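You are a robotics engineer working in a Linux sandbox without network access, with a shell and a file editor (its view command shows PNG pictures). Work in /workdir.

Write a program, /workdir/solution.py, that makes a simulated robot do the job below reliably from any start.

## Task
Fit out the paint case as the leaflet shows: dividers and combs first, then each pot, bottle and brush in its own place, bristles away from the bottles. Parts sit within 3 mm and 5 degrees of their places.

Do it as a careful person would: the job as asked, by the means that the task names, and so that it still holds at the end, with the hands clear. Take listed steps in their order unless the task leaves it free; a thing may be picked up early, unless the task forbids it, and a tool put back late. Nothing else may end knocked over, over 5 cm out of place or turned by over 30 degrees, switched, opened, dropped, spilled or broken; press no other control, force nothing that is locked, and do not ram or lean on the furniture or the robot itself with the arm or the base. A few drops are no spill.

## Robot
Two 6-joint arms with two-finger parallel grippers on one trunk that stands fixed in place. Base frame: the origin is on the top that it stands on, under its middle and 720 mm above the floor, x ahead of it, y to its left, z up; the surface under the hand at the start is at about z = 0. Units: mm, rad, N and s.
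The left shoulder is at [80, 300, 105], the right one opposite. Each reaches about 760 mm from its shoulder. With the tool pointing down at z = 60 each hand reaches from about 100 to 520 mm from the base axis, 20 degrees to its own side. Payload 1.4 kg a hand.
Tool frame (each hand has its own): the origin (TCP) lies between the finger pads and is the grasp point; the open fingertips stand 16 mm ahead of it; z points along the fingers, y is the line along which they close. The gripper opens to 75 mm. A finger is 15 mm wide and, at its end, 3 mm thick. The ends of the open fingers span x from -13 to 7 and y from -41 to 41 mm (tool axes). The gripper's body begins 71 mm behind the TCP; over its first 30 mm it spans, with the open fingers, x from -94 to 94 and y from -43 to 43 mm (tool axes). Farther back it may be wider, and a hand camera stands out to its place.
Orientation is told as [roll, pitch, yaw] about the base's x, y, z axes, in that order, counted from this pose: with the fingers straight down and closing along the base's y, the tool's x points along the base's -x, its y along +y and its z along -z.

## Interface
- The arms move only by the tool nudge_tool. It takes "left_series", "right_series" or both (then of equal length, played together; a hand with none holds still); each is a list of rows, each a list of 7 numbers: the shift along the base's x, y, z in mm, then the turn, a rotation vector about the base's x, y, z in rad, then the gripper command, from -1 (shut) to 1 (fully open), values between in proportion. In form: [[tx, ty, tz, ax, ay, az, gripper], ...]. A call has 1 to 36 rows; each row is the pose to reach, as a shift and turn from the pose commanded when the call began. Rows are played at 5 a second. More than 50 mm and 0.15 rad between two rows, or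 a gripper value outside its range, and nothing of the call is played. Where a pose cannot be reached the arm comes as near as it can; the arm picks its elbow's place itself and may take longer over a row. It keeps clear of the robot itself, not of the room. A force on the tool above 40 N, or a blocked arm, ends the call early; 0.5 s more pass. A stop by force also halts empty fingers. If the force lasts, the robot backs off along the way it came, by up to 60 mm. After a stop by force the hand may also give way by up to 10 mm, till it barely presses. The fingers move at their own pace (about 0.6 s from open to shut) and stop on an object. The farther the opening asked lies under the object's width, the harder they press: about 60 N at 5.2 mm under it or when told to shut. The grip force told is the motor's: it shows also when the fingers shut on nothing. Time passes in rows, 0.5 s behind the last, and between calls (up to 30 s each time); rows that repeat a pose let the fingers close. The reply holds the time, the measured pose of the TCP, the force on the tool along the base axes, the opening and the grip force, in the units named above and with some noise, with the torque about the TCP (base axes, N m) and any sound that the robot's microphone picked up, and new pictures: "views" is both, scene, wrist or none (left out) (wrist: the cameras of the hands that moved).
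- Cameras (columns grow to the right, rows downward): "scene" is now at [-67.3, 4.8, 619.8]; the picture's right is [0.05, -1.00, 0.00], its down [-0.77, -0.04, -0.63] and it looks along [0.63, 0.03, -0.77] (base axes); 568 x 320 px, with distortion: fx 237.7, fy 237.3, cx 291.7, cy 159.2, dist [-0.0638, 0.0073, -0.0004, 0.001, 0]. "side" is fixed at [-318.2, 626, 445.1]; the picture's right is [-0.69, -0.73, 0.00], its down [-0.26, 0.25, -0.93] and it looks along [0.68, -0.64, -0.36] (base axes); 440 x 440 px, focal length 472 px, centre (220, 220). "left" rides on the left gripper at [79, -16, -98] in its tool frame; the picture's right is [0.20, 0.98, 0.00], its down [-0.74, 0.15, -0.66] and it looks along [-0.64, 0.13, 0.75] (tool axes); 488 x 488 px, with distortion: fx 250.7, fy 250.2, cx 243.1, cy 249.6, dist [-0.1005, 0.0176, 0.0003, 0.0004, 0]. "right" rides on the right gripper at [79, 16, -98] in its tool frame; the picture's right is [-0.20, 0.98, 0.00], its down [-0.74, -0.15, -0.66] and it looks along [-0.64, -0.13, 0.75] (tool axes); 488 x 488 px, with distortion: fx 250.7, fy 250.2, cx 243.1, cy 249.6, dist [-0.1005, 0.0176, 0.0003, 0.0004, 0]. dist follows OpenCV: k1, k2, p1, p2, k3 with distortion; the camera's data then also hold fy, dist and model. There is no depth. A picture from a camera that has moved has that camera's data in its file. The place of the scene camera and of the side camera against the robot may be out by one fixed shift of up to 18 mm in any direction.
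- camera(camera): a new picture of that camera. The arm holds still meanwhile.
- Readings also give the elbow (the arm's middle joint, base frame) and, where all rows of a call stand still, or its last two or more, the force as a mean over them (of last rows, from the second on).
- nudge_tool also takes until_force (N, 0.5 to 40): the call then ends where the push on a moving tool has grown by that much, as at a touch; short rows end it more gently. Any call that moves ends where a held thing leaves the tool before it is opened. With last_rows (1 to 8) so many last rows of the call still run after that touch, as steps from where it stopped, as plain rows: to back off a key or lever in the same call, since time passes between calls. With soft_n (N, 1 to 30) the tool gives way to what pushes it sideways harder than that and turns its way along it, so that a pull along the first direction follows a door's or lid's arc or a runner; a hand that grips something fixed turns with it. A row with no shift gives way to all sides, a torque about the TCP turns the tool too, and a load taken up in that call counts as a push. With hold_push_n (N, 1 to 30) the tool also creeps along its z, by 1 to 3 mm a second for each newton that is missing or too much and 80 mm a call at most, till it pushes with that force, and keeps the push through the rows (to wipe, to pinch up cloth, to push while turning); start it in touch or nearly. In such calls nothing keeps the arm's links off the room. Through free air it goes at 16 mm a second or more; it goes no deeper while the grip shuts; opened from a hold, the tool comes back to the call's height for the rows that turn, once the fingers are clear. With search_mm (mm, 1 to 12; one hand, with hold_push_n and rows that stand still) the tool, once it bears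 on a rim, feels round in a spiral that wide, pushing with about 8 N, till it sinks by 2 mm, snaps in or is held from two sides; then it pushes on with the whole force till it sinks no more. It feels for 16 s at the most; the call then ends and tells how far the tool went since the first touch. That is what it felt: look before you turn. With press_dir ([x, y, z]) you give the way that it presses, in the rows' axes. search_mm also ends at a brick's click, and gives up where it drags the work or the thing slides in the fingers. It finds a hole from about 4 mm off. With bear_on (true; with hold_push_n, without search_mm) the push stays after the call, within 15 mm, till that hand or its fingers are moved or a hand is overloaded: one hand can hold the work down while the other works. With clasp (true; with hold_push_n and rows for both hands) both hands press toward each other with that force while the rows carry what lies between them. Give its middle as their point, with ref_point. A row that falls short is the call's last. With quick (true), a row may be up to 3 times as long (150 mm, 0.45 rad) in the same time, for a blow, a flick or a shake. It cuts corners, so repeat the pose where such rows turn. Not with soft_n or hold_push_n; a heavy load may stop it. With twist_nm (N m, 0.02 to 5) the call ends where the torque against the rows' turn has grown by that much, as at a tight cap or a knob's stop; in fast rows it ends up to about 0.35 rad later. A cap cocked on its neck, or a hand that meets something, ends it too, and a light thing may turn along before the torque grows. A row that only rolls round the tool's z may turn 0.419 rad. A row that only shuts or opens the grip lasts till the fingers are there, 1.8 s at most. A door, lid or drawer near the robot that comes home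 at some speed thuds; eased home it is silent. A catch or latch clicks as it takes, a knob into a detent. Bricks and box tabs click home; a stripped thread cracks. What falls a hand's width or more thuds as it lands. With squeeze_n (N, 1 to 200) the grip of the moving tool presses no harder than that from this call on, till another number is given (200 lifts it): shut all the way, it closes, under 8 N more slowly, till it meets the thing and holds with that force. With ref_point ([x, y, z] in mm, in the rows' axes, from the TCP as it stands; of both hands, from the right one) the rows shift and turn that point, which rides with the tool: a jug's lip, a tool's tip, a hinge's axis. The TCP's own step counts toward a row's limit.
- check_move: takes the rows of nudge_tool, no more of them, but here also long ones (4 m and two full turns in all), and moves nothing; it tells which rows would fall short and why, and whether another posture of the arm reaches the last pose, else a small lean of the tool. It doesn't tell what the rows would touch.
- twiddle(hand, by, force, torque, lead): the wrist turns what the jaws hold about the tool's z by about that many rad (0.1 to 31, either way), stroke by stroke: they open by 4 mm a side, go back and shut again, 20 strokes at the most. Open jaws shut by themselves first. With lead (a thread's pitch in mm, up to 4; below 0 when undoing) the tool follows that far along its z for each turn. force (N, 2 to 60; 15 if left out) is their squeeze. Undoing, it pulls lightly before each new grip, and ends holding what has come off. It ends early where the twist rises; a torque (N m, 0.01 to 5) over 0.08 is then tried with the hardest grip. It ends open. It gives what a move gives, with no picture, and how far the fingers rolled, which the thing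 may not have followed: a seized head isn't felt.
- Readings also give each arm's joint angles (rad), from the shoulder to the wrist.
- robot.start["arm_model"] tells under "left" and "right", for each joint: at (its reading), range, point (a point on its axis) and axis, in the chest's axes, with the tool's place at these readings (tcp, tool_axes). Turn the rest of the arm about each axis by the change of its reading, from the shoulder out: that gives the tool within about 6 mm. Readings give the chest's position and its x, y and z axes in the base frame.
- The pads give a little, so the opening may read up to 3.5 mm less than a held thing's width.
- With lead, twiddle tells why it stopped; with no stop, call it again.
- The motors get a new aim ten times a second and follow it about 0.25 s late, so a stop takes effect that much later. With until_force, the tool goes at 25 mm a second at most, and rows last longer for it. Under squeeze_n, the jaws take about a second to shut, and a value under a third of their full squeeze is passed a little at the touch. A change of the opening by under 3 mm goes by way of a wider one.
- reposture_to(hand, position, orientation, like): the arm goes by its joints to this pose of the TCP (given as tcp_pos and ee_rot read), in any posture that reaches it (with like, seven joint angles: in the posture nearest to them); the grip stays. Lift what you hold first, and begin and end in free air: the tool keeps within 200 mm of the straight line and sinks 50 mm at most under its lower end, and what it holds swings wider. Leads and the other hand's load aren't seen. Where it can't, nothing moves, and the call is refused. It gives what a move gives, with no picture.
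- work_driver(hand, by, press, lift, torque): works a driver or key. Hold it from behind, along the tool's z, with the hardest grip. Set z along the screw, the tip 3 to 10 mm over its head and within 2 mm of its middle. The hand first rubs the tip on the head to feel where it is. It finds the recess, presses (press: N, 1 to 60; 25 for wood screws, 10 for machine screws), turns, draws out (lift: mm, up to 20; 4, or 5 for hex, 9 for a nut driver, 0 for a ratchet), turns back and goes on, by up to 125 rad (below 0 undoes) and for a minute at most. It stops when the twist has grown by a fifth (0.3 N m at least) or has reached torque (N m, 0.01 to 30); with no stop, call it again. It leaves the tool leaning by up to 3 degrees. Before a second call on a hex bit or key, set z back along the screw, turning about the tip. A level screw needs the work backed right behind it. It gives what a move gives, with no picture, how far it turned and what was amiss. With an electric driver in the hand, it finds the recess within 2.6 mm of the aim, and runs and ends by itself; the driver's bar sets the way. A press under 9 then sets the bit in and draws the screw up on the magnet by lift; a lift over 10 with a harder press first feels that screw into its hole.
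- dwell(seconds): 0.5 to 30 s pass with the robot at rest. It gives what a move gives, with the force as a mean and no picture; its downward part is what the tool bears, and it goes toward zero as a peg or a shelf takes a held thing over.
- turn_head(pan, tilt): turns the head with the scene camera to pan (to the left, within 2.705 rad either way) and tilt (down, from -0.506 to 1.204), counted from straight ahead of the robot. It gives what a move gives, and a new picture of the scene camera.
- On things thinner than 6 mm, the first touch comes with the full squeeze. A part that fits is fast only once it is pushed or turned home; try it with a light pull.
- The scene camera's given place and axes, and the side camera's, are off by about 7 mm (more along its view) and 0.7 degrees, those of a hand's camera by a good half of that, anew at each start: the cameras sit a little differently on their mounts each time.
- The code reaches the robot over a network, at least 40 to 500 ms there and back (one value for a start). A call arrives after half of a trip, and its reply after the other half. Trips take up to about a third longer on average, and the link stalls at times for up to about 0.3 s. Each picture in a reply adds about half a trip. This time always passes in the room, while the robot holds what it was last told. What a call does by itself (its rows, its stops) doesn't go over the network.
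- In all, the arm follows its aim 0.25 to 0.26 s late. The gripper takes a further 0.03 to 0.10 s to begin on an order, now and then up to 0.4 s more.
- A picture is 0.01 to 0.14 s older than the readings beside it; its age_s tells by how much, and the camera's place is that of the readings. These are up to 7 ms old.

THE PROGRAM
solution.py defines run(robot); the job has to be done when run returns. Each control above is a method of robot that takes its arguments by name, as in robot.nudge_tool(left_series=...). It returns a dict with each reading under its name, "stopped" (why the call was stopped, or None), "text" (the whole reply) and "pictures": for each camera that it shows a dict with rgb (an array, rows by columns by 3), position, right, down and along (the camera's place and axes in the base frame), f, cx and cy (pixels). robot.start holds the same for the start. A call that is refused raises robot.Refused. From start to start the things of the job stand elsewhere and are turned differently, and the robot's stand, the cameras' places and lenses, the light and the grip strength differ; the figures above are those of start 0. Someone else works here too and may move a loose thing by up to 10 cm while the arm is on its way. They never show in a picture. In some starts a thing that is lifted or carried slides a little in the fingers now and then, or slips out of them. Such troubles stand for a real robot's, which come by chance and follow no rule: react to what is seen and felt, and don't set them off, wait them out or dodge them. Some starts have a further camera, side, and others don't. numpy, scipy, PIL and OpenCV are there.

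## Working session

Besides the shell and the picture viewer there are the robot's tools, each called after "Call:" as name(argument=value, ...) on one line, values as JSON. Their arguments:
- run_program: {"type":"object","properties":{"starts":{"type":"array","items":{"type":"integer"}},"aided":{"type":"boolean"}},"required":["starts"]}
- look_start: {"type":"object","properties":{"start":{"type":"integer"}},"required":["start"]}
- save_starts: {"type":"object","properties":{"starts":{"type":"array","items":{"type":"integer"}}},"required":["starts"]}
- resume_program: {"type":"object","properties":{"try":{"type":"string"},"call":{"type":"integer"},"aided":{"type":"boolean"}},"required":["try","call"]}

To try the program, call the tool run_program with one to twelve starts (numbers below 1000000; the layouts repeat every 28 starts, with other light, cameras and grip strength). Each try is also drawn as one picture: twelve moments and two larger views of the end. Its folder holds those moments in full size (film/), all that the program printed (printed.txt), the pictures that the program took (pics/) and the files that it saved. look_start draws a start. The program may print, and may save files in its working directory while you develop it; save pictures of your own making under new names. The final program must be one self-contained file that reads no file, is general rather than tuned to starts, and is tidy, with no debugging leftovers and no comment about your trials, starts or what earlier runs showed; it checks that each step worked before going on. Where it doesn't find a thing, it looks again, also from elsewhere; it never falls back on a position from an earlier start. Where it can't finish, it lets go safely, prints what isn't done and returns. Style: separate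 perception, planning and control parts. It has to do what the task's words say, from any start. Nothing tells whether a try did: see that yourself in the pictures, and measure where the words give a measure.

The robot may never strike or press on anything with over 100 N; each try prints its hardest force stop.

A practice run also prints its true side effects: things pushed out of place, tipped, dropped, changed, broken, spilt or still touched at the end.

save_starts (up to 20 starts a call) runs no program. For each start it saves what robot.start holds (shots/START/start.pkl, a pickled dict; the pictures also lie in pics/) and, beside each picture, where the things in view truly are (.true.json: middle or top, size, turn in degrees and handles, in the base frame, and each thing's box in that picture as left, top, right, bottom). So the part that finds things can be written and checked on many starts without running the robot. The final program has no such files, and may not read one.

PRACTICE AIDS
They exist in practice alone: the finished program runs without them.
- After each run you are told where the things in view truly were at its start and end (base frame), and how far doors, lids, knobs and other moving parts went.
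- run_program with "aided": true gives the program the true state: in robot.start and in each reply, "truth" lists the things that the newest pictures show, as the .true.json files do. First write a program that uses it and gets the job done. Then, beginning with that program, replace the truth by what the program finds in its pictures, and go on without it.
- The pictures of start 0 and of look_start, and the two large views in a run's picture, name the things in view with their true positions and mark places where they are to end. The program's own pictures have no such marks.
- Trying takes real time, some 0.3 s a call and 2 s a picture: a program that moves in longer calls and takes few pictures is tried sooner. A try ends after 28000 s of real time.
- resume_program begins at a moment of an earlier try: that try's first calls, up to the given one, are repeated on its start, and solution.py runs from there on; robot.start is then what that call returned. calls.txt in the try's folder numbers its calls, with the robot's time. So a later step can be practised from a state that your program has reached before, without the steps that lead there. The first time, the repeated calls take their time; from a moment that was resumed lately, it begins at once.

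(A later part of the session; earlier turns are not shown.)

```bash
cd /workdir; cat src/30_models.py; sed -n 170,346p src/45_locate.py
```

```text
# =============================================================================
# Geometry: the things of the job, and the robot's bulk
# =============================================================================

ANY = (-200, 200)
RIM, FLOOR, GROOVE_FLOOR, BLOCK_TOP = 44.0, 12.0, 5.0, 30.0
LONG_SLOT = 36.8
CROSS_SLOTS = (90, 45, 0, -45, -90)
GROOVES = (60, -35)
POT_CELLS = {"red": 113.6, "orange": 67.5, "yellow": 22.5, "green": -22.5, "blue": -67.5, "purple": -113.6}
BOTTLE_HOLES = {"brown": -8.1, "oil": -59.1}
BRUSH_NOTCHES = {"black": 3, "blue": -21, "green": -45, "red": -69}


def about(middle, width):
    return middle - width / 2, middle + width / 2


def square(middle, width):
    """An area of the table, as ((x0, x1), (y0, y1))."""
    return about(middle[0], width), about(middle[1], width)


def post(*levels):
    """An upright convex body from (x, y, z, radius) levels."""
    return np.vstack([(x, y, z) + radius * circle(12) for x, y, z, radius in levels])


CASE = Blocks([[(-95, 95), (-145, 145), (0, RIM)]],
              [[(-85, 85), (-88, 135), (FLOOR, 60)], [(17.8, 85), (-135, 135), (FLOOR, 60)],
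               [(-85, 85), (-135, 135), (BLOCK_TOP, 60)], [about(LONG_SLOT, 5.8), (-139.4, 139.4), (FLOOR, 60)],
               *[[(17.8, 89.4), about(y, 5.8), (FLOOR, 60)] for y in CROSS_SLOTS],
               *[[(-81.4, 15.4), about(y, 12.8), (GROOVE_FLOOR, 60)] for y in GROOVES]],
              [(x, -111, BLOCK_TOP, 16.6) for x in BOTTLE_HOLES.values()]).painted("red wood")
LONG_DIVIDER = Blocks([[(-139, 139), (-2.5, 2.5), (0, 30)]],
                      [[about(x, 5.8), ANY, (14.6, 60)] for x in CROSS_SLOTS]).painted("pale wood")
SHORT_DIVIDER = Blocks([[(-33.5, 33.5), (-2.5, 2.5), (0, 30)]],
                       [[about(-18.5, 5.8), ANY, (-9, 15.4)]], spacing=2).painted("pale wood")
COMB = Blocks([[(-48, 48), (-6, 6), (0, 30)]],
              [[about(x, 11), ANY, (21, 60)] for x in (-36, -12, 12, 36)], spacing=2.5).painted("dark wood")
STAND = Blocks([[(-30, 30), (-16, 16), (0, 13.5)]], [[ANY, (-3.4, 3.4), (5, 60)]]).painted("pale wood")
RACK_SLOTS = (72, 36, 0, -36, -72)
RACK = Blocks([[(-32, 32), (-84, 84), (0, 13.5)]],
              [[ANY, about(y, 6.8), (5, 60)] for y in RACK_SLOTS]).painted("wood")
BRUSH_SEATS = [planar(2.9, y, 0, 20) for y in (-54, -18, 18, 54)]
BRUSH_RACK = Blocks([[(-58.3, 41.5), (-68, 68), (0, 5)], *[[about(x, 10), (-68, 68), (0, 20)] for x in (-53.3, 36.5)]],
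                    [[ANY, about(seat[1, 3], 10), (15.6, 60)] for seat in BRUSH_SEATS]).painted("wood")


def pot_shape(colour):
    shape = Turned([[(17.2, 0), (18.1, 2.5), (18.1, 41), (17.7, 43)], [(17.7, 43), (17.7, 55.5), (14.8, 56.4)]],
                   [(17.3, 0.4), (17.72, 43.3), (17.8, 55.5), (14.87, 56.45)])
    shape.twins = list(POT_CELLS)
    return shape.painted(lambda x, y, z: colour if z < 42 or np.hypot(x, y) < 14 else "black" if z > 44 else "")


def bottle_shape(colour, cap):
    shape = Turned([[(15.2, 0), (16.1, 2.5), (16.1, 50), (7.6, 60)], [(10.4, 60), (10.4, 74)]],
                   [(15.4, 0.4), (10.45, 60.2), (10.5, 73.8)])
    return shape.painted(lambda x, y, z: cap if z > 61 else colour if z < 52 else "")


def brush_shape(colour=""):
    """Its axis is x, with the bristles towards +x."""
    neck = {"red": 1.4, "blue": 3.4, "black": 4.1}.get(colour, 2.8)
    shape = Turned([[(1.9, -95), (4.25, -72), (4.3, 49), (neck, 70)], [(neck, 70), (neck + 0.75, 78), (0.55, 95)]],
                   [(1.9, -95), (4.35, 44), (neck, 70)], turn=rot(np.pi / 2 * Y))
    return shape.painted(lambda x, y, z: colour if x < 42 else "pale wood" if 72 < x < 88 else "")


def leaflet_shape():
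    """The leaning sheet, with the origin under the middle of its foot."""
    sheet = Blocks([[(0, 1.5), (-210, 210), (0, 297)]], spacing=8).painted("white")
    return Group([(sheet, frame(rotation=rot(0.436 * Y)))])


LEAFLET = leaflet_shape()
LEAFLET_ROOM = Solid([[(x, y, z) for y in (-210, 210) for x, z in ((0, 0), (126, 270), (200, 0), (200, 270))]])

FINGER_LEVELS = ((15.5, -4, 2.6), (-12, -26, 7.4), (-50, -48, 24), (-62, -52, 26))  # z, far x, thickness
FINGERS = {side: Solid([[(x, side * y, z) for z, far, thick in levels for x in (far, 7) for y in (0, thick)]
                        for levels in (FINGER_LEVELS[:2], FINGER_LEVELS[1:])]) for side in (-1, 1)}
PALM = Solid([grid((-90, 9), (-48, 48), (-60, -85)), post((-44, 0, -85, 34), (-44, 0, -195, 34))])
TRUNK = Solid([post((0, 0, 0, 52), (0, 0, 50, 52), (0, 0, 105, 36)), post((0, 0, 100, 24), (-130, 0, 560, 24)),
               *[post((60, y, 0, 38), (60, y, 60, 38)) for y in (-300, 300)],
               *[grid((24, 96), about(y, 202), (0, 3)) for y in (-300, 300)]])
WALL = Solid([grid((660, 900), (-900, 900), (0, 900))])
NEXT_DOOR = Solid([grid((80, 400), (-1200, -610), (0, 280))])  # the next workplace's leaflet, from the case
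SHOULDER, SHOULDER_ROOM = ({hand: Solid([post((60, y, 45, 55 + gap), (60, y, 165 + gap, 60 + gap))])
                            for hand, y in zip(HANDS, (300, -300))} for gap in (-6, 22))


def gripper_shape(opening):
    fingers = [(shape, frame(side * opening / 2 * Y)) for side, shape in FINGERS.items()]
    return Group([*fingers, (PALM, SAME)])


def arm_solids(hand, q, tool, opening):
    """The links, the camera and the gripper of an arm, each with its pose."""
    joints = chain(q, hand)[1]
    ball = np.vstack([np.eye(3), -np.eye(3), unit(grid(*[(-1, 1)] * 3))])
    links = Solid([np.vstack([a + 48 * ball, b + 48 * ball]) for a, b in zip(joints[:4], joints[1:])])
    camera = Solid([np.vstack([end + 22 * ball for end in (CAMERA_MOUNT[hand][:3, 3], -110 * Z)])])
    return [(links, SAME), (camera, tool), *((shape, tool @ pose) for shape, pose in gripper_shape(opening).members)]


LYING = frame(rotation=rot(np.pi / 2 * Y))
ROLLED = [frame(rotation=rot(quarters * np.pi / 2 * X)) for quarters in (0, 1, -1, 2)]


class Thing:
    """Something on the table. Its seat is its pose in its holder (a thing or an arm), or in the world.

    It is sure once it has been seen from close by, till something tells otherwise.
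    A part that has tumbled may lie any way up, and on anything.
    """

    def __init__(self, name, shape, turns=1, kind=""):
        self.name, self.shape, self.turns, self.kind = name, shape, turns, kind
        self.symmetries = [planar(0, 0, 2 * np.pi * k / turns) for k in range(turns)]
        if kind == "brush":
            self.symmetries = [frame(rotation=rot(roll * X)) for roll in (0, 0.2, -0.2, 0.4, -0.4)]
        self.round, self.flat = turns > 2, kind in ("long", "short", "comb")
        self.attitudes = ROLLED if self.flat else [SAME, LYING][:1 + self.round]  # in which it can rest
        self.rest, self.bulk = -shape.corners[:, 2].min(), shape.cloud(8)
        self.holder = self.seat = None
        self.sure = self.tumbled = False

    @property
    def known(self):
        return self.seat is not None and (self.holder is None or self.holder.known)

    @property
    def pose(self):
        return self.seat if self.holder is None else self.holder.pose @ self.seat

    def resting(self, attitude, x, y, yaw):
        """Its pose as it rests on the table in an attitude, with its middle over (x, y)."""
        centred = attitude @ frame(-self.shape.middle)
        return planar(x, y, yaw, -apply(centred, self.shape.corners)[:, 2].min()) @ centred

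    def fallen(self, pose):
        """Whether, in this pose, it is a part that doesn't stand upright on the table."""
        return bool(self.kind) and (pose[2, 2] < 0.95 or pose[2, 3] > self.rest + 9)

    def put(self, pose, holder=None):
        self.holder, self.seat = holder, pose if holder is None else inverse(holder.pose) @ pose


class Part(Thing):
    """A thing to be fitted.

    places: its pose in the case, or several to choose from. width: between the fingers, as it goes in.
    grips: the points at which it may be gripped, with their costs.
    mouth: the height in the case of its origin as it begins to enter its place.
    """

    def __init__(self, name, kind, shape, places, turns, width, grips, mouth):
        super().__init__(name, shape, turns, kind)
        self.places, self.width, self.grips, self.mouth = places, width, grips, mouth
        self.gap = 10 if kind == "brush" else 14  # how much wider the fingers are as they come for it
        self.loose = kind in ("pot", "brush")  # its place leaves it more room than the job does
        self.place, self.fitted = places[0], False
        self.grip = None  # the tool's pose in its frame, as planned
        self.origin = None, None  # the holder and the seat that it was taken from
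        self.trim = np.zeros(2)  # how far beside its place to aim

    def by_edges(self, grip):
        """Whether a grip takes the part by its top and its bottom."""
        return bool(self.flat or self.round) and abs(grip[2, 1]) > 0.7

    def span(self, grip):
        """Its width between the fingers."""
        return self.shape.size[2] if self.by_edges(grip) else self.width


def leaflet_parts():
    """The parts in the order of the leaflet's steps."""
    across = np.pi / 2
    parts = [Part("long divider", "long", LONG_DIVIDER, [planar(LONG_SLOT, 0, across, FLOOR)], 2, 5,
                  {(x, 0, 28): 0.6 * (abs(x) > 45) for x in (-22.5, 22.5, -67.5, 67.5)}, RIM)]
    parts += [Part(f"short divider {k + 1}", "short", SHORT_DIVIDER,
                   [planar(LONG_SLOT + 18.5, y, 0, FLOOR) for y in CROSS_SLOTS], 1, 5, {(3, 0, 29): 0}, RIM)
              for k in range(5)]
    parts += [Part(f"comb {k + 1}", "comb", COMB, [planar(-33, y, 0, GROOVE_FLOOR) for y in GROOVES], 2, 12,
                   {(0, 0, 26): 0}, FLOOR) for k in range(2)]
    parts += [Part(f"{colour} pot", "pot", pot_shape(colour), [planar(62.1, y, 0, FLOOR)], 24, 36,
                   {(0, 0, 56): 0, (0, 0, 47): 0.8}, RIM)
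              for colour, y in POT_CELLS.items()]
    parts += [Part(f"{colour} bottle", "bottle", bottle_shape(colour, cap), [planar(x, -111, 0, FLOOR)], 24, 32,
                   {(0, 0, 50): 0}, BLOCK_TOP) for (colour, x), cap in zip(BOTTLE_HOLES.items(), ("black", "white"))]
    parts += [Part(f"{colour} brush", "brush", brush_shape(colour), [planar(x, 23.5, across, 30.4)], 1, 8.8,
                   {(-10, 0, 8): 0, (14, 0, 8): 0.2, (-10, 0, 13): 2.5}, 37.0) for colour, x in BRUSH_NOTCHES.items()]
    return parts


    doubt holds the six deviations in the shape's own frame; tint is how much colours count beside edges.
    """
    doubt = np.asarray(doubt, float)
    motions = [np.zeros(6), *search(view, shape, pose, doubt, tint)]
    return best_of([fit(view, shape, pose, doubt, tint, motion) for motion in motions])


def support(view, shape, pose):
    """By how much length in the picture the edges of a shape that show outweigh those that should and don't."""
    points, directions = visible_edges(view, shape, pose)
    pixels, normals, length = view.normals(apply(pose, points), directions @ pose[:3, :3].T)
    offsets, strength = find_edges(view.tone, pixels, normals, 2)
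    return np.where((strength > 2) & (np.abs(offsets) < 0.8), 1, -1) @ (length * view.is_fresh(pixels, normals))


def best_of(sightings):
    return max([NOTHING, *sightings], key=lambda sighting: sighting.score)


def main_colour(shape):
    return max(shape.paint, key=lambda name: len(shape.paint[name]))


def hunches(view, shape, height, turns, area, count=16):
    """Poses on the table, within an area ((x0, x1), (y0, y1)), where the shape's colour has its footprint."""
    cell = 4.0
    colour = main_colour(shape)
    painted = shape.paint[colour]
    middle, tall = (painted.min(0) + painted.max(0)) / 2, np.ptp(painted[:, 2])
    xs, ys = (np.arange(*span, cell) for span in area)
    points = grid(xs, ys, [height + middle[2]])
    pixels, seen = view.project(points).reshape(len(xs), len(ys), 2), view.sees(points).reshape(len(xs), len(ys))
    match = seen * sample(view.colour(colour)[0], pixels)
    grey = np.where(seen, sample(view.colour("grey")[0], pixels), np.float32(0.5))
    smear = 10 + 0.4 * tall
    reach = int((norm(np.ptp(painted[:, :2], axis=0)) / 2 + smear + 14) / cell)
    around = grid(*[np.arange(-reach, reach + 1) * cell] * 2)
    footprint = cKDTree((painted - middle)[:, :2])
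    yaws = np.arange(0, np.pi, np.clip(12 / shape.radius, 0.08, 0.3)) if turns <= 2 else np.zeros(1)
    scores = []
    for yaw in yaws:
        beyond = footprint.query(around @ rot(yaw * Z)[:2, :2])[0].reshape(2 * reach + 1, -1)
        inner, outer = (mask / mask.sum() for mask in (beyond < 7, (beyond > smear) & (beyond < smear + 14)))
        filled = cv2.filter2D(match, -1, inner - 0.5 * outer, borderType=cv2.BORDER_CONSTANT)
        scores.append(filled * np.maximum(0.1 + cv2.filter2D(grey, -1, outer - 0.4 * inner), 0.02))
    scores, found = np.array(scores), []
    least = max(0.02, 0.2 * scores.max())
    while len(found) < count and scores.max() > least:
        k, i, j = np.unravel_index(scores.argmax(), scores.shape)
        found.append((xs[i], ys[j], yaws[k]))
        near = np.hypot(xs[:, None] - xs[i], ys - ys[j]) < max(25, 0.4 * shape.radius)
        scores[np.abs(np.sin(yaws - yaws[k])) < 0.45] *= ~near
    return [planar(x, y, yaw + flip, height) @ planar(*-middle[:2])
            for x, y, yaw in found for flip in ((0, np.pi) if turns == 1 else (0,))]


def likeliest(view, shape, poses, doubt, count):
    """Sightings from the few most promising of many rough poses."""
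    def promise(pose):
        pattern = Pattern(view, shape, pose, 50)
        if not pattern.enough:
            return 0.0
        return sum(pattern.score(RANDOM.normal(size=(300, 6)) * doubt, 1)).max() + 0.7 * pattern.shown

    return [locate(view, shape, pose, doubt) for pose in sorted(poses, key=promise, reverse=True)[:count]]


def hunt(view, clues, shape, thing, area, attitude=SAME):
    """Sightings of a thing's shape at rest anywhere in an area of the table. Hunches come from the view clues."""
    laid = Group([(shape, attitude)])
    height, turns = thing.resting(attitude, 0, 0, 0)[2, 3], thing.turns if attitude is SAME else 1
    poses = [pose @ attitude for pose in hunches(clues, laid, height, turns, area)]
    return likeliest(view, shape, poses, resting_doubt(thing, attitude, 7, 0.1), 4)


# =============================================================================
# Perception: a part that lies any way up
# =============================================================================

ASPECTS = np.unique(unit(grid(*[np.arange(-1.5, 2)] * 3)).round(6), axis=0) @ rot((0.1, 0.15, 0.2))
CHANCE = (0.22, 0.28, 0.3, 0.3)  # how clear an edge may look by chance, at each level of sharpness


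@functools.cache
def aspects(shape, count=64):
    """The shape's edges from each of the aspects: points about its middle, and directions scaled by their share."""
    rows = []
    for way in ASPECTS:
        points, directions = shape.edges(shape.middle + 220 * way)
        kept = np.resize(thinned(len(points), count), count)
        rows.append((points[kept] - shape.middle, directions[kept] * len(points) / count))
    return np.array(rows, np.float32).transpose(1, 0, 2, 3)


class Swarm:
    """Many guesses at the pose of a part within an area. They climb towards the edges in several views."""

    CELL = 5.0

    def __init__(self, views, part, area):
        self.views, self.part, self.shape = views, part, part.shape
        axes = [np.arange(*span, self.CELL) for span in (*area, (2, 100))]
        self.cells, self.counts = grid(*axes), [len(axis) for axis in axes]
        self.seen = [np.r_[view.sees(self.cells), False] for view in views]
        clues = [np.where(seen[:-1], look_up(self.clue(view), view.project(self.cells)), 0.12)
                 for view, seen in zip(views, self.seen)]
        self.clues = np.r_[np.prod(clues, 0) ** (1 / len(views)), 0] * np.any(self.seen, 0)

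    def clue(self, view):
        """Where the part may show in a view. Wood is told from wood by its edges."""
        if self.part.flat:
            return 0.02 + view.busy()
        return (0.03 + view.colour(main_colour(self.shape), 2)) * (0.4 + view.busy())

    def cell_of(self, points):
        index = np.rint((points - self.cells[0]) / self.CELL).astype(int)
        index[..., 2] = np.maximum(index[..., 2], 0)
        inside = ((index >= 0) & (index < self.counts)).all(-1)
        return np.where(inside, index @ (self.counts[1] * self.counts[2], self.counts[2], 1), -1)

    def scatter(self, count):
        """Guesses that cover the clues well, and mostly rest on the table or in the case."""
        painted = self.shape.paint[main_colour(self.shape)] - self.shape.middle
        attitudes = Rotation.from_matrix([pose[:3, :3] for pose in (*self.part.attitudes, ROLLED[3])])
        tilts = RANDOM.normal(size=(count, 3)) * RANDOM.choice((0.02, 0.12, 0.4), (count, 1))
        turns = (Rotation.from_rotvec(RANDOM.uniform(-np.pi, np.pi, (count, 1)) * Z) * Rotation.from_rotvec(tilts)
                 * attitudes[RANDOM.integers(len(attitudes), size=count)]).as_matrix()
        chances = self.clues[:-1] ** 3
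        middles = RANDOM.choice(self.cells, count, p=chances / chances.sum()) + 3 * RANDOM.normal(size=(count, 3))
        middles -= (turns @ RANDOM.choice(painted, count)[..., None])[..., 0]
        depths = -(turns[:, 2] @ (self.shape.corners - self.shape.middle).T).min(1)
        middles[:, 2] = depths + RANDOM.choice((0, FLOOR, 27, RIM), count, p=(0.45, 0.35, 0.08, 0.12))
        cover = self.clues[self.cell_of(middles[:, None] + RANDOM.choice(painted, 16) @ turns.transpose(0, 2, 1))]
        kept = np.argsort(-np.sqrt(cover).mean(1))[:count // 8]
        return middles[kept], turns[kept]

    def evidence(self, middles, turns, level):
        """For each guess, by how much length in the pictures its edges show better than by chance."""
        total = np.zeros(len(middles))
        for view, seen in zip(self.views, self.seen):
            aspect = (((view.eye - middles)[:, None] @ turns)[:, 0] @ ASPECTS.T).argmax(1)
            points, directions = aspects(self.shape)[:, aspect] @ turns.transpose(0, 2, 1)
            points += middles[:, None]
            pixels = view.project(points)
            along = (view.project(points + 0.02 * directions) - pixels) / 0.02
            clear = look_up(view.edges(level), pixels, layer_of(along)) - CHANCE[level]
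            total += (clear * norm(along) * seen[self.cell_of(points)]).sum(1)
        return total

    def climb(self, middles, turns, stride, tries, level, kept):
        """Lets each guess try some steps and take the best; gives the best of the guesses that result."""
        lever = np.maximum(norm(self.shape.size * (1 - np.eye(3))) / 2, 16)
        best = self.evidence(middles, turns, level)
        for _ in range(tries):
            steps = RANDOM.normal(size=(len(middles), 6)) * stride * RANDOM.uniform(0.2, 1.2, (len(middles), 1))
            moved, turned = middles + steps[:, :3], turns @ Rotation.from_rotvec(steps[:, 3:] / lever).as_matrix()
            merit = self.evidence(moved, turned, level)
            better = merit > best
            middles[better], turns[better], best[better] = moved[better], turned[better], merit[better]
        order = np.argsort(-best)[:kept]
        return middles[order], turns[order]

    def poses(self, hints):
        """The best guesses, some for each half turn, as those differ little. The hints join them on the way."""
        if not self.clues.any():
            return []
        middles, turns = self.scatter(100000)
        for stage in ((0, 0, 3, 2000), (5, 6, 3, 600), (4, 12, 2, 150), (3, 30, 2, 30)):
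            middles, turns = self.climb(middles, turns, *stage)
        middles = np.array([*middles, *(apply(pose, self.shape.middle) for pose in hints)])
        turns = np.array([*turns, *(pose[:3, :3] for pose in hints)])
        for stage in ((3, 25, 2, 24), (2, 40, 1, 10), (1, 40, 1, 4)):
            middles, turns = self.climb(middles, turns, *stage)
        flips = [rot(np.pi * axis) for axis in (0 * X, X, Y, Z)[:2 if self.part.turns > 1 else 4]]
        guesses = [self.climb(*self.climb(middles.copy(), turns @ flip, 2, 40, 1, 4), 1, 40, 1, 3) for flip in flips]
        return [frame(middle, turn) @ frame(-self.shape.middle) for group in guesses for middle, turn in zip(*group)]
```

```bash
cd /workdir; cat dev/e2.py; echo -----; cat dev/e5.py; echo ----; cat dev/build.sh; ls dev; cat dev/off.py; cat dev/sub.py
```

```text
def run(robot):
    job = begin(robot)
    try:
        job.persist(job.prepare); checkpoint('prepared')
        job.work()
    except Exception: traceback.print_exc()
    dump()
    job.finish()
    dump(); print('calls', CALLS[0], 'wall %.0f' % (time.time() - T0))
-----
# injected drops: the fingers open on the way
DROPS = []; DICE = [None]
_travel = Arm.travel
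def travel(self, route):
    job = JOB[0]; load = job.load_of(self)
    if not (load and load.name in DROPS): return _travel(self, route)
    DROPS.remove(load.name)
    corners = [self.aim, *(q + self.sag for q in route)]
    aims = [q for a, b in zip(corners, corners[1:]) for q in steps_between(a, b, self.hand, 44, 0.135)]
    aims = np.array([self.aim, *aims, aims[-1], aims[-1]]); aims = (aims[:-2] + 2 * aims[1:-1] + aims[2:]) / 4
    k = int(DICE[0].integers(1, len(aims))); k0 = max(0, k - 4)
    self.play(list(aims[:k0])); rest = aims[k0:k + 2]
    s = self.series(rest); rows = s[self.hand + '_series']
    for row in rows[k - k0:]: row[6] = min(1, 2 * (load.span(load.grip) + 16) / 75 - 1)
    self.read(self.robot.nudge_tool(**s)); self.aim = rest[-1]
    self.opening = load.span(load.grip) + 16; self.play([self.aim] * 2); self.open_to(0)
    note('DROPPED', load.name, 'row', k, 'of', len(aims), self.pose[:3, 3])
    raise Trouble('injected slip')
Arm.travel = travel
def drop_run(robot, plan):
    job = begin(robot); DICE[0] = np.random.default_rng(int(abs(sum(robot.start['left_tcp_pos'])) * 1000 + robot.start['pictures']['scene']['rgb'].sum()))
    try:
        job.prepare(); checkpoint('prepared')
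        for name, chance in plan(DICE[0]):
            part = next(p for p in job.world.parts if p.name == name)
            if DICE[0].random() < chance: DROPS.append(name)
            try: job.fit(part)
            except Trouble as t: note('ESCAPED', t)
            note('RESULT', name, part.fitted)
            if name == 'long divider' and not part.fitted: break
    except Exception: traceback.print_exc()
    dump(); job.finish(); dump(); print('calls', CALLS[0], 'wall %.0f' % (time.time() - T0))
def run(robot):
    drop_run(robot, lambda dice: [('long divider', .2), ('short divider 1', 0), ('short divider 2', 0), ('red pot', 1), ('orange pot', 1), (dice.choice(['brown bottle', 'oil bottle']), .7), (dice.choice(['yellow pot', 'green pot', 'blue pot', 'purple pot']), 1)])
----
#!/bin/bash
# dev/build.sh [experiment file]; without one: the final program
cd /workdir
if [ -z "$1" ]; then cat src/*.py | grep -vE '^\s*(note|checkpoint)\(' > solution.py; else cat src/*.py dev/hooks.py "$1" > solution.py; fi
python -c "compile(open('/workdir/solution.py').read(),'s','exec')" && wc -l solution.py
armobs.pkl
ba_case.py
ba_parts.py
bh.py
body.pkl
body1.py
body2.py
body3.py
body4.py
brushfit.py
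brushviews.py
build.sh
cal_arm.py
cal_arm2.py
cal_case.py
cal_finger.py
cal_finger2.py
checks.pkl
decomp.py
drops.py
e1.py
e2.py
e3.py
e4.py
e5.py
e6.py
ed.py
evalin.py
events.py
exp_base.py
exp_dither.py
fallen.py
finger.pkl
finger2.pkl
harness.py
heldroute.py
hooks.py
inhand.py
kin.py
last.py
leaf.npy
leaf.py
lib.py
lodged.py
lodged2.py
loose.py
map.py
mkstate.py
mont.py
multi.py
off.py
ov.py
passing.py
placed.py
plans.py
poses0.pkl
poses1.pkl
potfit.py
probe.pkl
right.py
show.py
sight.pkl
stat.py
stiff.py
sub.py
t.py
t2.py
t3.py
t4.py
t5.py
t6.py
tr.py
track.py
truth.py
unused.py
vis.py
way.py
zoom.py
# offline replay helpers
exec(open('dev/lib.py').read())
OFFLINE=True; exec(open('dev/hooks.py').read()); locate=_locate; Arm.look=_look
def note(*a): pass
class Dummy:
    Refused=Exception
    def __init__(s,start): s.start=start
class Run:
    def __init__(s,name):
        s.dir=sorted(glob.glob('/workdir/runs/'+name+'*'),key=len)[0] if not os.path.isdir('/workdir/runs/'+name) else '/workdir/runs/'+name
        s.L=pickle.load(open(s.dir+'/log.pkl','rb')); s.R={c:r for c,n,k,r in s.L['replies']}; s.K={c:(n,k) for c,n,k,r in s.L['replies']}
        s.shots=[c for c,n,kw,r in s.L['replies'] if r['pictures'] and n!='start']
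        s.files=sorted((f for f in glob.glob(s.dir+'/pics/*.png') if not f.split('/')[-1].startswith('000_')),key=lambda f:int(f.split('/')[-1].split('_')[0]))[-len(s.shots):]
        s.looks={c:(h,st) for c,h,st in s.L['looks']}
        s.job=Job(Dummy(pickle.load(open('/workdir/shots/0/start.pkl','rb')))); JOB[0]=s.job
    def picture(s,c):
        p=dict(next(iter(s.R[c]['pictures'].values()))); p['rgb']=np.ascontiguousarray(cv2.imread(s.files[s.shots.index(c)])[...,::-1]); return p
    def at(s,c):
        h,st=s.looks[c]; restore(s.job,pickle.loads(pickle.dumps(st))); arm=s.job.arms[HANDS.index(h)]; arm.picture=lambda: s.picture(c)
        return s.job,arm,arm.look()
    def q(s,c,h):
        while h+'_tcp_pos' not in s.R[c]: c-=1
        return joint_angles(readpose(s.R[c],h),h)
def state(run,tag):
    "the job at the checkpoint with that tag"
    d='/workdir/runs/'+run
    c=[l.split()[0] for l in open(d+'/log.txt') if 'checkpoint '+tag in l][-1]
    job=Job(Dummy(pickle.load(open('/workdir/shots/0/start.pkl','rb')))); JOB[0]=job; restore(job,d+'/state_%s.pkl'%c); return job
def named(job,n): return next(t for t in job.world.things if t.name==n)
def culprit(room,q):
    joints = chain(q, room.arm.hand)[1]
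    links = np.vstack([np.linspace(joints[2], joints[3], 5), joints[4]])
    points = np.vstack([apply(room.arm.calibration.tool(q), room.points), links]); radii = np.r_[room.radii, [42.0] * len(links)]
    out=[((points[:,2]-radii).min(),'table',int((points[:,2]-radii).argmin()))]
    names={id(t.shape):t.name for t in JOB[0].world.things}|{id(TRUNK):'trunk',id(WALL):'wall'}
    for shape,back in room.solids:
        own=shape is SHOULDER[room.arm.hand]
        d=shape.distance(apply(back,points))-radii
        if own: d=d[:-len(links)]
        out.append((d.min(),names.get(id(shape),'own shoulder' if own else 'other arm'),int(d.argmin())))
    d,n,i=min(out); return '%.1f %s %s'%(d,n,'cam' if i<4 else 'link' if i>=len(room.points) else room.points[i].round())
def sub(p,a,b):
    import glob
    p=glob.glob('/workdir/src/'+p+'*')[0]
    s=open(p).read(); assert s.count(a)==1,(p,a,s.count(a)); open(p,'w').write(s.replace(a,b))
def cut(p,a,b,new):
    "replace from the start of a up to the start of b"
    import glob
    p=glob.glob('/workdir/src/'+p+'*')[0]
    s=open(p).read(); assert s.count(a)==1,(p,a,s.count(a)); i=s.index(a); j=len(s) if b is None else s.index(b,i+1); open(p,'w').write(s[:i]+new+s[j:])
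```

```bash
cd /workdir; cat dev/hooks.py; cat dev/body4.py; sed -n 1,110p src/20_shapes.py
```

```text
# ---------------------------------------------------------------- development hooks
import pickle, time, traceback, os
np.set_printoptions(precision=2, suppress=True, linewidth=220)
LOGF = open('log.txt', 'w') if not globals().get('OFFLINE') else None
CALLS = [0]; REPLIES = []; T0 = time.time(); JOB = [None]
DEG = np.array([1, 1, 1, 57.3, 57.3, 57.3])
def note(*a):
    print(CALLS[0], *['%.2f' % x if isinstance(x, float) else x for x in a], file=LOGF, flush=True)
class Spy:
    def __init__(s, robot): s._r = robot; s.start = robot.start; s.Refused = robot.Refused; s._keep('start', {}, robot.start)
    def _keep(s, name, kw, r):
        r = dict(r); r['pictures'] = {k: {a: b for a, b in p.items() if a != 'rgb'} for k, p in r.get('pictures', {}).items()}
        REPLIES.append((CALLS[0], name, kw, r))
    def __getattr__(s, name):
        def call(**kw):
            t = time.time(); r = getattr(s._r, name)(**kw); CALLS[0] += 1; r['wall'] = time.time() - t; s._keep(name, kw, r)
            if r.get('stopped') or 'out of reach' in r['text'] or 'sound' in r['text'].lower(): note('!!', name, r.get('stopped'), [l for l in r['text'].split('\n') if 'reach' in l or 'sound' in l.lower()])
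            return r
        return call
def state_of(job):
    ident = lambda h: None if h is None else getattr(h, 'name', None) or h.hand
    plain = lambda o, skip: {k: v for k, v in vars(o).items() if k not in skip}
    return dict(call=CALLS[0], area=job.world.area, nextdoor=[P for _, P in job.world.bounds[2:]], things={t.name: (ident(t.holder), plain(t, ('holder', 'origin', 'shape', 'symmetries', 'bulk', 'places', 'grips', 'mouth', 'width', 'kind', 'round', 'rest', 'turns', 'opening', 'gap', 'flat', 'attitudes'))) for t in job.world.things},
                arms={a.hand: (plain(a, ('robot', 'other', 'calibration', 'picture')), dict(vars(a.calibration))) for a in job.arms})
def checkpoint(tag=''):
    pickle.dump(state_of(JOB[0]), open('state_%d.pkl' % CALLS[0], 'wb')); note('checkpoint', tag, 'wall %.0f' % (time.time() - T0))
    if tag.startswith('done') or tag == 'prepared': dump()
def restore(job, st):
    if isinstance(st, str): st = pickle.load(open(st, 'rb'))
    by = {t.name: t for t in job.world.things} | {a.hand: a for a in job.arms}
    for n, (h, v) in st['things'].items():
        if n in by: vars(by[n]).update(v); by[n].holder = by.get(h)
    for h, (v, c) in st['arms'].items(): vars(by[h]).update(v); vars(by[h].calibration).update(c)
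    for p in job.world.parts:
        if p.place is None: p.place = p.places[0]
    CALLS[0] = st['call']
    job.world.area = st.get('area', AREA); job.world.bounds = job.world.bounds[:2] + [(NEXT_DOOR, P) for P in st.get('nextdoor', ())]
    for p in job.world.parts:
        if p.holder in job.arms: p.origin = None, SAME
LOOKS = []
_look = Arm.look
def look(self, *a, **k):
    v = _look(self, *a, **k); LOOKS.append(pickle.loads(pickle.dumps((CALLS[0], self.hand, state_of(JOB[0]))))); return v
Arm.look = look
FITS = []
_locate = locate
def locate(view, shape, pose, doubt, tint=1.0):
    t = time.process_time(); s = _locate(view, shape, pose, doubt, tint)
    if view.size[0] == view.size[1]:
        names = [t.name for t in JOB[0].world.things if t.shape is (shape.members[0][0] if isinstance(shape, Group) else shape)]
        note('  locate', names[:1], 'none' if s.pose is None else 'e%.2f c%.2f s%.2f sh%.2f' % (s.edges, s.colour, s.score, s.shown),
             '' if s.pose is None else difference(np.eye(4), inverse(pose) @ s.pose) * DEG, '%.1fs' % (time.process_time() - t))
    if s.pose is not None: FITS.append((CALLS[0], s.score, view.project(apply(s.pose, visible_edges(view, shape, s.pose)[0])).astype(np.float32)))
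    return s
def dump():
    pickle.dump(dict(replies=REPLIES, looks=LOOKS, fits=FITS), open('log.pkl', 'wb'))
def begin(robot, state=None):
    job = JOB[0] = Job(Spy(robot))
    if state:
        restore(job, '/workdir/runs/' + state)
        reply = job.robot.dwell(seconds=0.5)
        for a in job.arms:
            q = a.q; a.read(reply)
            if np.abs(q - a.q).max() > 0.01: note('resync', a.hand, q - a.q); a.aim = a.aim + a.q - q
    return job
exec(open('dev/off.py').read())
S=pickle.load(open('dev/body.pkl','rb'))
job=Run('038_start52').job; job.world.case.put(planar(380,0))
rooms={a.hand:Room(job.world,a,50) for a in job.arms}
S=[s for s in S if rooms[s[0]].from_body(s[1])<110 or s[2]>0]
y=np.array([s[2]>0 for s in S]); print(len(S),y.sum())
def boxd(P,lo,hi): return norm(np.maximum(np.maximum(np.array(lo)-P,P-hi),0))
F=collections.defaultdict(list)
fing=np.vstack([p+s*25*Y for s,p in FINGER_BULK.items()]); fing75=np.vstack([p+s*37.5*Y for s,p in FINGER_BULK.items()])
fbox=grid(np.linspace(-52,7,5),(-51,-25,25,51),np.linspace(-62,16,5)); fbox75=grid(np.linspace(-52,7,5),(-63,-37,37,63),np.linspace(-62,16,5))
for h,q,m in S:
    T,J=chain(q,h); cam=CAMERA_MOUNT[h][:3,3]
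    for n,P in dict(fing=fing,fing75=fing75,fbox=fbox,fbox75=fbox75,palm=PALM_BULK,cam=cam[None]).items():
        P=apply(T,P); A=P.copy(); A[:,1]=abs(A[:,1])
        for H in (45,62): F[n,'base%d'%H].append(boxd(A,(24,199,0),(96,401,H)).min())
        F[n,'trunk'].append(TRUNK.distance(P).min()); F[n,'sh'].append(min(s.distance(P).min() for s in SHOULDER.values()))
        F[n,'tbox'].append(boxd(P,(-52,-52,0),(52,52,105)).min())
        F[n,'upper'].append(from_line(P,*J[1:3]).min())
    F['from_body',''].append(rooms[h].from_body(q))
F={k:np.array(v) for k,v in F.items()}
fb=F['from_body','']; print('from_body of refused',np.percentile(fb[y],[0,25,50,75,95,100]))
left=np.ones(len(y),bool)
for it in range(5):
    res=[]
    for k,v in F.items():
        o=np.argsort(v[left]); g=np.cumsum(np.where(y[left][o],1,-.5)); i=g.argmax(); res.append((g[i],k,v[left][o][i],y[left][o][:i+1].sum(),i+1))
    res.sort(key=lambda r:-r[0]); print([(k,round(t,1),int(a),int(b)) for g,k,t,a,b in res[:3]])
    left&=F[res[0][1]]>res[0][2]+.01
print('left',y[left].sum())

# =============================================================================
# Geometry: shapes
# =============================================================================

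BEVEL = 0.17  # how far inside its sharp edge a wooden edge shows


class Solid:
    """A union of convex pieces, each given by its corners."""

    def __init__(self, corner_sets):
        self.corner_sets = [np.asarray(corners, float) for corners in corner_sets]
        faces = [np.unique(ConvexHull(corners).equations.round(6), axis=0) for corners in self.corner_sets]
        most = max(map(len, faces))
        self.planes = np.array([np.resize(planes, (most, 4)) for planes in faces])
        self.corners = np.vstack(self.corner_sets)
        low, high = self.corners.min(0), self.corners.max(0)
        self.middle, self.size = (low + high) / 2, high - low
        self.radius = norm(self.size) / 2
        self.paint, self.twins = {}, ()  # the twins are the colours of things of the same shape

    def painted(self, rule):
        """Colours the surface: rule is a colour's name, or gives one for each point (x, y, z)."""
        points = self.cloud(np.clip(self.radius / 12, 4, 20))
        names = np.array([rule if isinstance(rule, str) else rule(*point) for point in points])
        self.paint = {name: points[names == name] for name in dict.fromkeys(names) if name}
        return self

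    def distance(self, points):
        """Distance from the surface, negative inside; it errs on the short side."""
        levels = self.planes[..., :3] @ points.T + self.planes[..., 3:]
        return levels.max(1).min(0)

    def hides(self, eye, points, grow=-0.05):
        """Whether the solid, grown by so much, lies between the eye and each point."""
        rays, centre = points - eye, self.middle - eye
        hidden = centre @ centre - (rays @ centre) ** 2 / (rays * rays).sum(1) < (self.radius + 2 * grow + 1) ** 2
        if hidden.any():
            rate = self.planes[..., :3] @ rays[hidden].T
            room = grow - self.planes[..., :3] @ eye - self.planes[..., 3]
            reach = room[..., None] / np.where(np.abs(rate) < 1e-9, 1e-9, rate)
            enter = np.where(rate <= -1e-9, reach, -np.inf).max(1)
            leave = np.where(rate > -1e-9, reach, np.inf).min(1)
            hidden[hidden] = ((enter < leave) & (enter < 1) & (leave > 0)).any(0)
        return hidden

    def cloud(self, spacing):
        """Points that cover the edges and faces."""
        points = []
        for corners in self.corner_sets:
            for a, b, c in corners[ConvexHull(corners).simplices]:
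                steps = int(max(norm(b - a), norm(c - a), norm(c - b)) / spacing * 1.5) + 1
                weights = grid(*[np.linspace(0, 1, steps + 1)] * 2)
                points.append(a + weights[weights.sum(1) < 1.001] @ (b - a, c - a))
        points = np.vstack(points)
        points = np.vstack([self.corners, points[RANDOM.permutation(len(points))]])
        return points[np.unique(np.floor((points - self.middle) / spacing), axis=0, return_index=True)[1]]


class Blocks(Solid):
    """Boxes with boxes cut out of them, each as ((x0, x1), (y0, y1), (z0, z1))."""

    def __init__(self, boxes, cuts=(), rings=(), spacing=3.0):
        boxes, cuts = (np.array(b, float).reshape(-1, 3, 2) for b in (boxes, cuts))
        self.marks = [np.unique(np.r_[boxes[:, axis].ravel(), cuts[:, axis].ravel()]) for axis in range(3)]
        self.filled = np.zeros([len(marks) + 1 for marks in self.marks], bool)
        for group, value in ((boxes, True), (cuts, False)):
            for box in group:
                self.filled[tuple(slice(*(np.searchsorted(m, span) + 1)) for m, span in zip(self.marks, box))] = value
        super().__init__([grid(*box) for box in self._pieces()])
        rows = [(point, unit(b - a)) for a, b in self._edges()
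                for point in spread(a, b, min(spacing, norm(b - a) / 4.5))]
        for x, y, z, radius in rings:
            rows += [((x, y, z) + radius * out, np.cross(Z, out)) for out in circle(36)]
        self.edge_points, self.edge_directions = np.array(rows).transpose(1, 0, 2)
        inward = sum(np.outer(self.distance(self.edge_points + 0.1 * way) < 0, way) for way in grid(*[(-1, 1)] * 3))
        self.bevelled = self.edge_points + BEVEL * np.sign(inward)

    def _pieces(self):
        left = self.filled.copy()
        while left.any():
            low = np.array(np.unravel_index(left.argmax(), left.shape))
            high = low + 1
            for step in np.eye(3, dtype=int):
                while self.filled[tuple(map(slice, low, high + step))].all():
                    high = high + step
            left[tuple(map(slice, low, high))] = False
            yield [(marks[a - 1], marks[b - 1]) for marks, a, b in zip(self.marks, low, high)]

    def _edges(self):
        """The two ends of each edge: an odd number of the four cells round it is filled."""
        for a in range(3):
            b, c = (a + 1) % 3, (a + 2) % 3
            cells = self.filled.transpose(a, b, c)
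            odd = cells[:, :-1, :-1] ^ cells[:, 1:, :-1] ^ cells[:, :-1, 1:] ^ cells[:, 1:, 1:]
            for j, k in np.ndindex(odd.shape[1:]):
                for ends in self.marks[a][np.flatnonzero(np.diff(odd[:, j, k]))].reshape(-1, 2):
                    edge = np.zeros((2, 3))
                    edge[:, a], edge[:, b], edge[:, c] = ends, self.marks[b][j], self.marks[c][k]
                    yield edge

    def edges(self, eye):
        """Points and directions of the edges that the eye sees."""
        seen = ~self.hides(eye, self.edge_points)
        return self.bevelled[seen], self.edge_directions[seen]


class Turned(Solid):
    """A body of revolution, from convex runs of (radius, height), with the rings that show on it.
```

```bash
cd /workdir; sed -n 1,190p src/10_geometry.py | head -200; grep -n "IN_SLOT\|NEAR_PLACE\|def fallen_doubt\|def resting_doubt" -A3 src/45_locate.py | head -60
```

```text
"""Fits out the paint case: dividers, combs, pots, bottles and brushes.

Parts of the program:
  geometry    frames, the arm's kinematics and the shapes of the things
  perception  finds the things in pictures and calibrates the arms on the case
  planning    chooses hands, grips, viewpoints and clear paths
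  control     moves the arms, grips, and feels the parts into their places
  job         the order of work, its checks and its second attempts

Units are mm, rad and N. Poses are 4 x 4 matrices. The case's frame has its origin
under its middle, x towards its back wall and y to the left.
"""
import collections
import contextlib
import copy
import functools
import itertools
import re

import cv2
import numpy as np
from scipy.optimize import least_squares
from scipy.sparse.csgraph import dijkstra
from scipy.spatial import ConvexHull, cKDTree
from scipy.spatial.transform import Rotation

# =============================================================================
# Geometry: frames
# =============================================================================

X, Y, Z = np.eye(3)
SAME = np.eye(4)
RANDOM = np.random.default_rng(0)


def rot(vector):
    """The rotation matrix of a rotation vector."""
    return cv2.Rodrigues(np.asarray(vector, float))[0]


def rotvec(matrix):
    return Rotation.from_matrix(matrix[:3, :3]).as_rotvec()


def frame(position=(0, 0, 0), rotation=np.eye(3)):
    pose = np.eye(4)
    pose[:3, :3], pose[:3, 3] = rotation, position
    return pose


def planar(x, y, yaw=0.0, z=0.0):
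    return frame((x, y, z), rot(yaw * Z))


def heading(pose):
    return np.arctan2(pose[1, 0] - pose[0, 1], pose[0, 0] + pose[1, 1])


def inverse(pose):
    return frame(-pose[:3, :3].T @ pose[:3, 3], pose[:3, :3].T)


def apply(pose, points):
    return np.asarray(points) @ pose[:3, :3].T + pose[:3, 3]


def twist(motion, pivot=(0, 0, 0)):
    """A shift motion[:3] and a turn motion[3:] about the pivot."""
    turn = rot(motion[3:])
    return frame(np.add(pivot, motion[:3]) - turn @ pivot, turn)


def difference(a, b):
    """Shift and rotation vector that lead from pose a to pose b."""
    return np.r_[b[:3, 3] - a[:3, 3], rotvec(b[:3, :3] @ a[:3, :3].T)]


def between(a, b, share):
    return twist(difference(a, b) * share, a[:3, 3]) @ a


def raised(pose, height):
    return frame(height * Z) @ pose


def levelled(pose, height):
    return planar(*pose[:2, 3], heading(pose), height)


def norm(vectors):
    return np.sqrt(np.square(vectors).sum(-1))


def unit(vectors):
    return vectors / np.maximum(norm(vectors), 1e-9)[..., None]


def from_line(points, a, b):
    """Distances from the line that runs from a to b."""
    share = np.clip((points - a) @ (b - a) / ((b - a) @ (b - a)), 0, 1)
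    return norm(points - a - share[:, None] * (b - a))


def grid(*axes):
    return np.stack(np.meshgrid(*axes, indexing="ij"), -1).reshape(-1, len(axes)).astype(float)


def circle(count, phase=0.0):
    angles = phase + np.arange(count) * 2 * np.pi / count
    return np.c_[np.cos(angles), np.sin(angles), np.zeros(count)]


def spread(a, b, spacing):
    """Evenly spaced points on the line from a to b, short of its ends."""
    a, b = np.asarray(a, float), np.asarray(b, float)
    count = max(1, int(norm(b - a) / spacing))
    return a + (b - a) * ((np.arange(count) + 0.5) / count)[:, None]


# =============================================================================
# Geometry: the arms (the right one mirrors the left one)
# =============================================================================

HANDS = ("left", "right")
MIRROR = {"left": np.eye(4), "right": np.diag([1.0, -1, 1, 1])}
ARM_BASE = np.array([60.0, 300, 105])
SHOULDER_OUT, UPPER_ARM, FOREARM, ELBOW_BEND, WRIST_LINK = 20.0, 264.0, 252.3, 0.24, 74.0
TCP_FROM_WRIST = np.array([44.0, 0, 166.3])
JOINT_RANGE = np.array([[-2.583, 3.019], [-1.536, 2.059], [0.3, 3.054],
                        [-1.536, 1.536], [0.035, 3.107], [-2.059, 2.059]])
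JOINT_PLAY = np.array([4, 9, 5, 4.5, 5.5, 5.5]) / 1000  # how far friction lets a joint trail its aim
HOME = np.array([0, 0.45, 1.29, 1.41, np.pi / 2, 0])
FULL_OPENING = 75.0
POINTING_DOWN = np.diag([-1.0, 1, -1])
CAMERA_MOUNT = {"left": frame((78.62, -16.31, -97.6), rot((-0.5995, -0.4881, 1.3036))),
                "right": frame((78.62, 16.31, -97.6), rot((-0.5149, -0.6325, 1.6899)))}


def chain(q, hand):
    """The tool's pose, and a point on each joint's axis."""
    swing = rot(-q[0] * Z)
    pitch = np.cumsum(q[1:4]) - (0, ELBOW_BEND, 0)
    links = np.c_[np.sin(pitch), np.zeros(3), np.cos(pitch)] * [[UPPER_ARM], [FOREARM], [WRIST_LINK]]
    joints = ARM_BASE + np.cumsum(np.vstack([0 * X, SHOULDER_OUT * X, links, 0 * X]), 0) @ swing.T
    turn = swing @ rot(pitch[2] * Y) @ rot((np.pi / 2 - q[4]) * X) @ rot(-q[5] * Z)
    mirror = MIRROR[hand]
    return mirror @ frame(joints[5] + turn @ TCP_FROM_WRIST, turn) @ mirror, apply(mirror, joints)


def forward(q, hand):
    return chain(q, hand)[0]


def jacobian(q, hand, point):
    """The motion of the tool about a point in its frame, for each joint."""
    here = forward(q, hand) @ frame(point)
    return np.array([difference(here, forward(q + 1e-4 * e, hand) @ frame(point)) for e in np.eye(6)]).T / 1e-4


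def joint_angles(pose, hand):
    """The elbow-up posture for a tool pose, or None beyond the arm's length."""
    pose = MIRROR[hand] @ pose @ MIRROR[hand]
    across, along = pose[:3, 0], pose[:3, 2]
    wrist = pose[:3, 3] - pose[:3, :3] @ TCP_FROM_WRIST - ARM_BASE
    azimuth = np.arctan2(wrist[1], wrist[0])
    outward = np.array([np.cos(azimuth), np.sin(azimuth), 0])
    sideways = np.array([-outward[1], outward[0], 0])
    pitch = np.arctan2(along @ outward, along[2]) % (2 * np.pi)
    front = np.sin(pitch) * Z - np.cos(pitch) * outward
    u = wrist @ outward - SHOULDER_OUT - WRIST_LINK * np.sin(pitch)
    v = wrist[2] - WRIST_LINK * np.cos(pitch)
    cosine = (u * u + v * v - UPPER_ARM ** 2 - FOREARM ** 2) / (2 * UPPER_ARM * FOREARM)
    if abs(cosine) >= 1:
        return None
    bend = np.arccos(cosine)
    shoulder = np.arctan2(u, v) - np.arctan2(FOREARM * np.sin(bend), UPPER_ARM + FOREARM * cosine)
    elbow = bend + ELBOW_BEND
    return np.array([-azimuth, shoulder, elbow, pitch - shoulder - elbow,
                     np.arccos(np.clip(-along @ sideways, -1, 1)),
                     np.arctan2(-pose[:3, 1] @ front, -across @ front)])


def joint_margin(q):
    return -1.0 if q is None else min((q - JOINT_RANGE[:, 0]).min(), (JOINT_RANGE[:, 1] - q).min())


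def hand_pose(position, yaw=0.0, lean=0.0, roll=0.0):
    """A pose with the fingers down, leaning towards the direction yaw."""
    return frame(position, rot(yaw * Z) @ rot(-lean * Y) @ rot(roll * X) @ POINTING_DOWN)

14:IN_SLOT = (3, 1, 1, 0.08, 0.01, 0.02)
15-IN_PLACE = (2, 2, 3, 0.03, 0.03, 0.02)
16:NEAR_PLACE = (6, 6, 10, 0.12, 0.08, 0.08)
17-SEATED = (2.5, 2.5, 0.25, 0.002, 0.002, 0.006)
18-SETTLED = (5, 5, 3, 0.01, 0.01, 0.03)
19-AGREED = (2, 2, 2, 0.02, 0.02, 0.02)
--
22:def resting_doubt(thing, attitude, shift=10.0, turn=0.08):
23-    """The deviations of a thing that rests on the table in an attitude."""
24-    up = np.abs(attitude[2, :3]) > 0.5
25-    return np.r_[np.where(up, 3, shift), np.where(up, turn, 0.01) * (1, 1, 0.1 if thing.round else 1)]
--
28:def fallen_doubt(thing):
29-    """The deviations of a part that is lodged any way up."""
30-    sway = min(0.12, 5 / thing.shape.radius)
31-    return np.array([4, 4, 4, *((sway, sway, 0.001) if thing.round else (0.12 if thing.flat else 0.001, sway, sway))])
```

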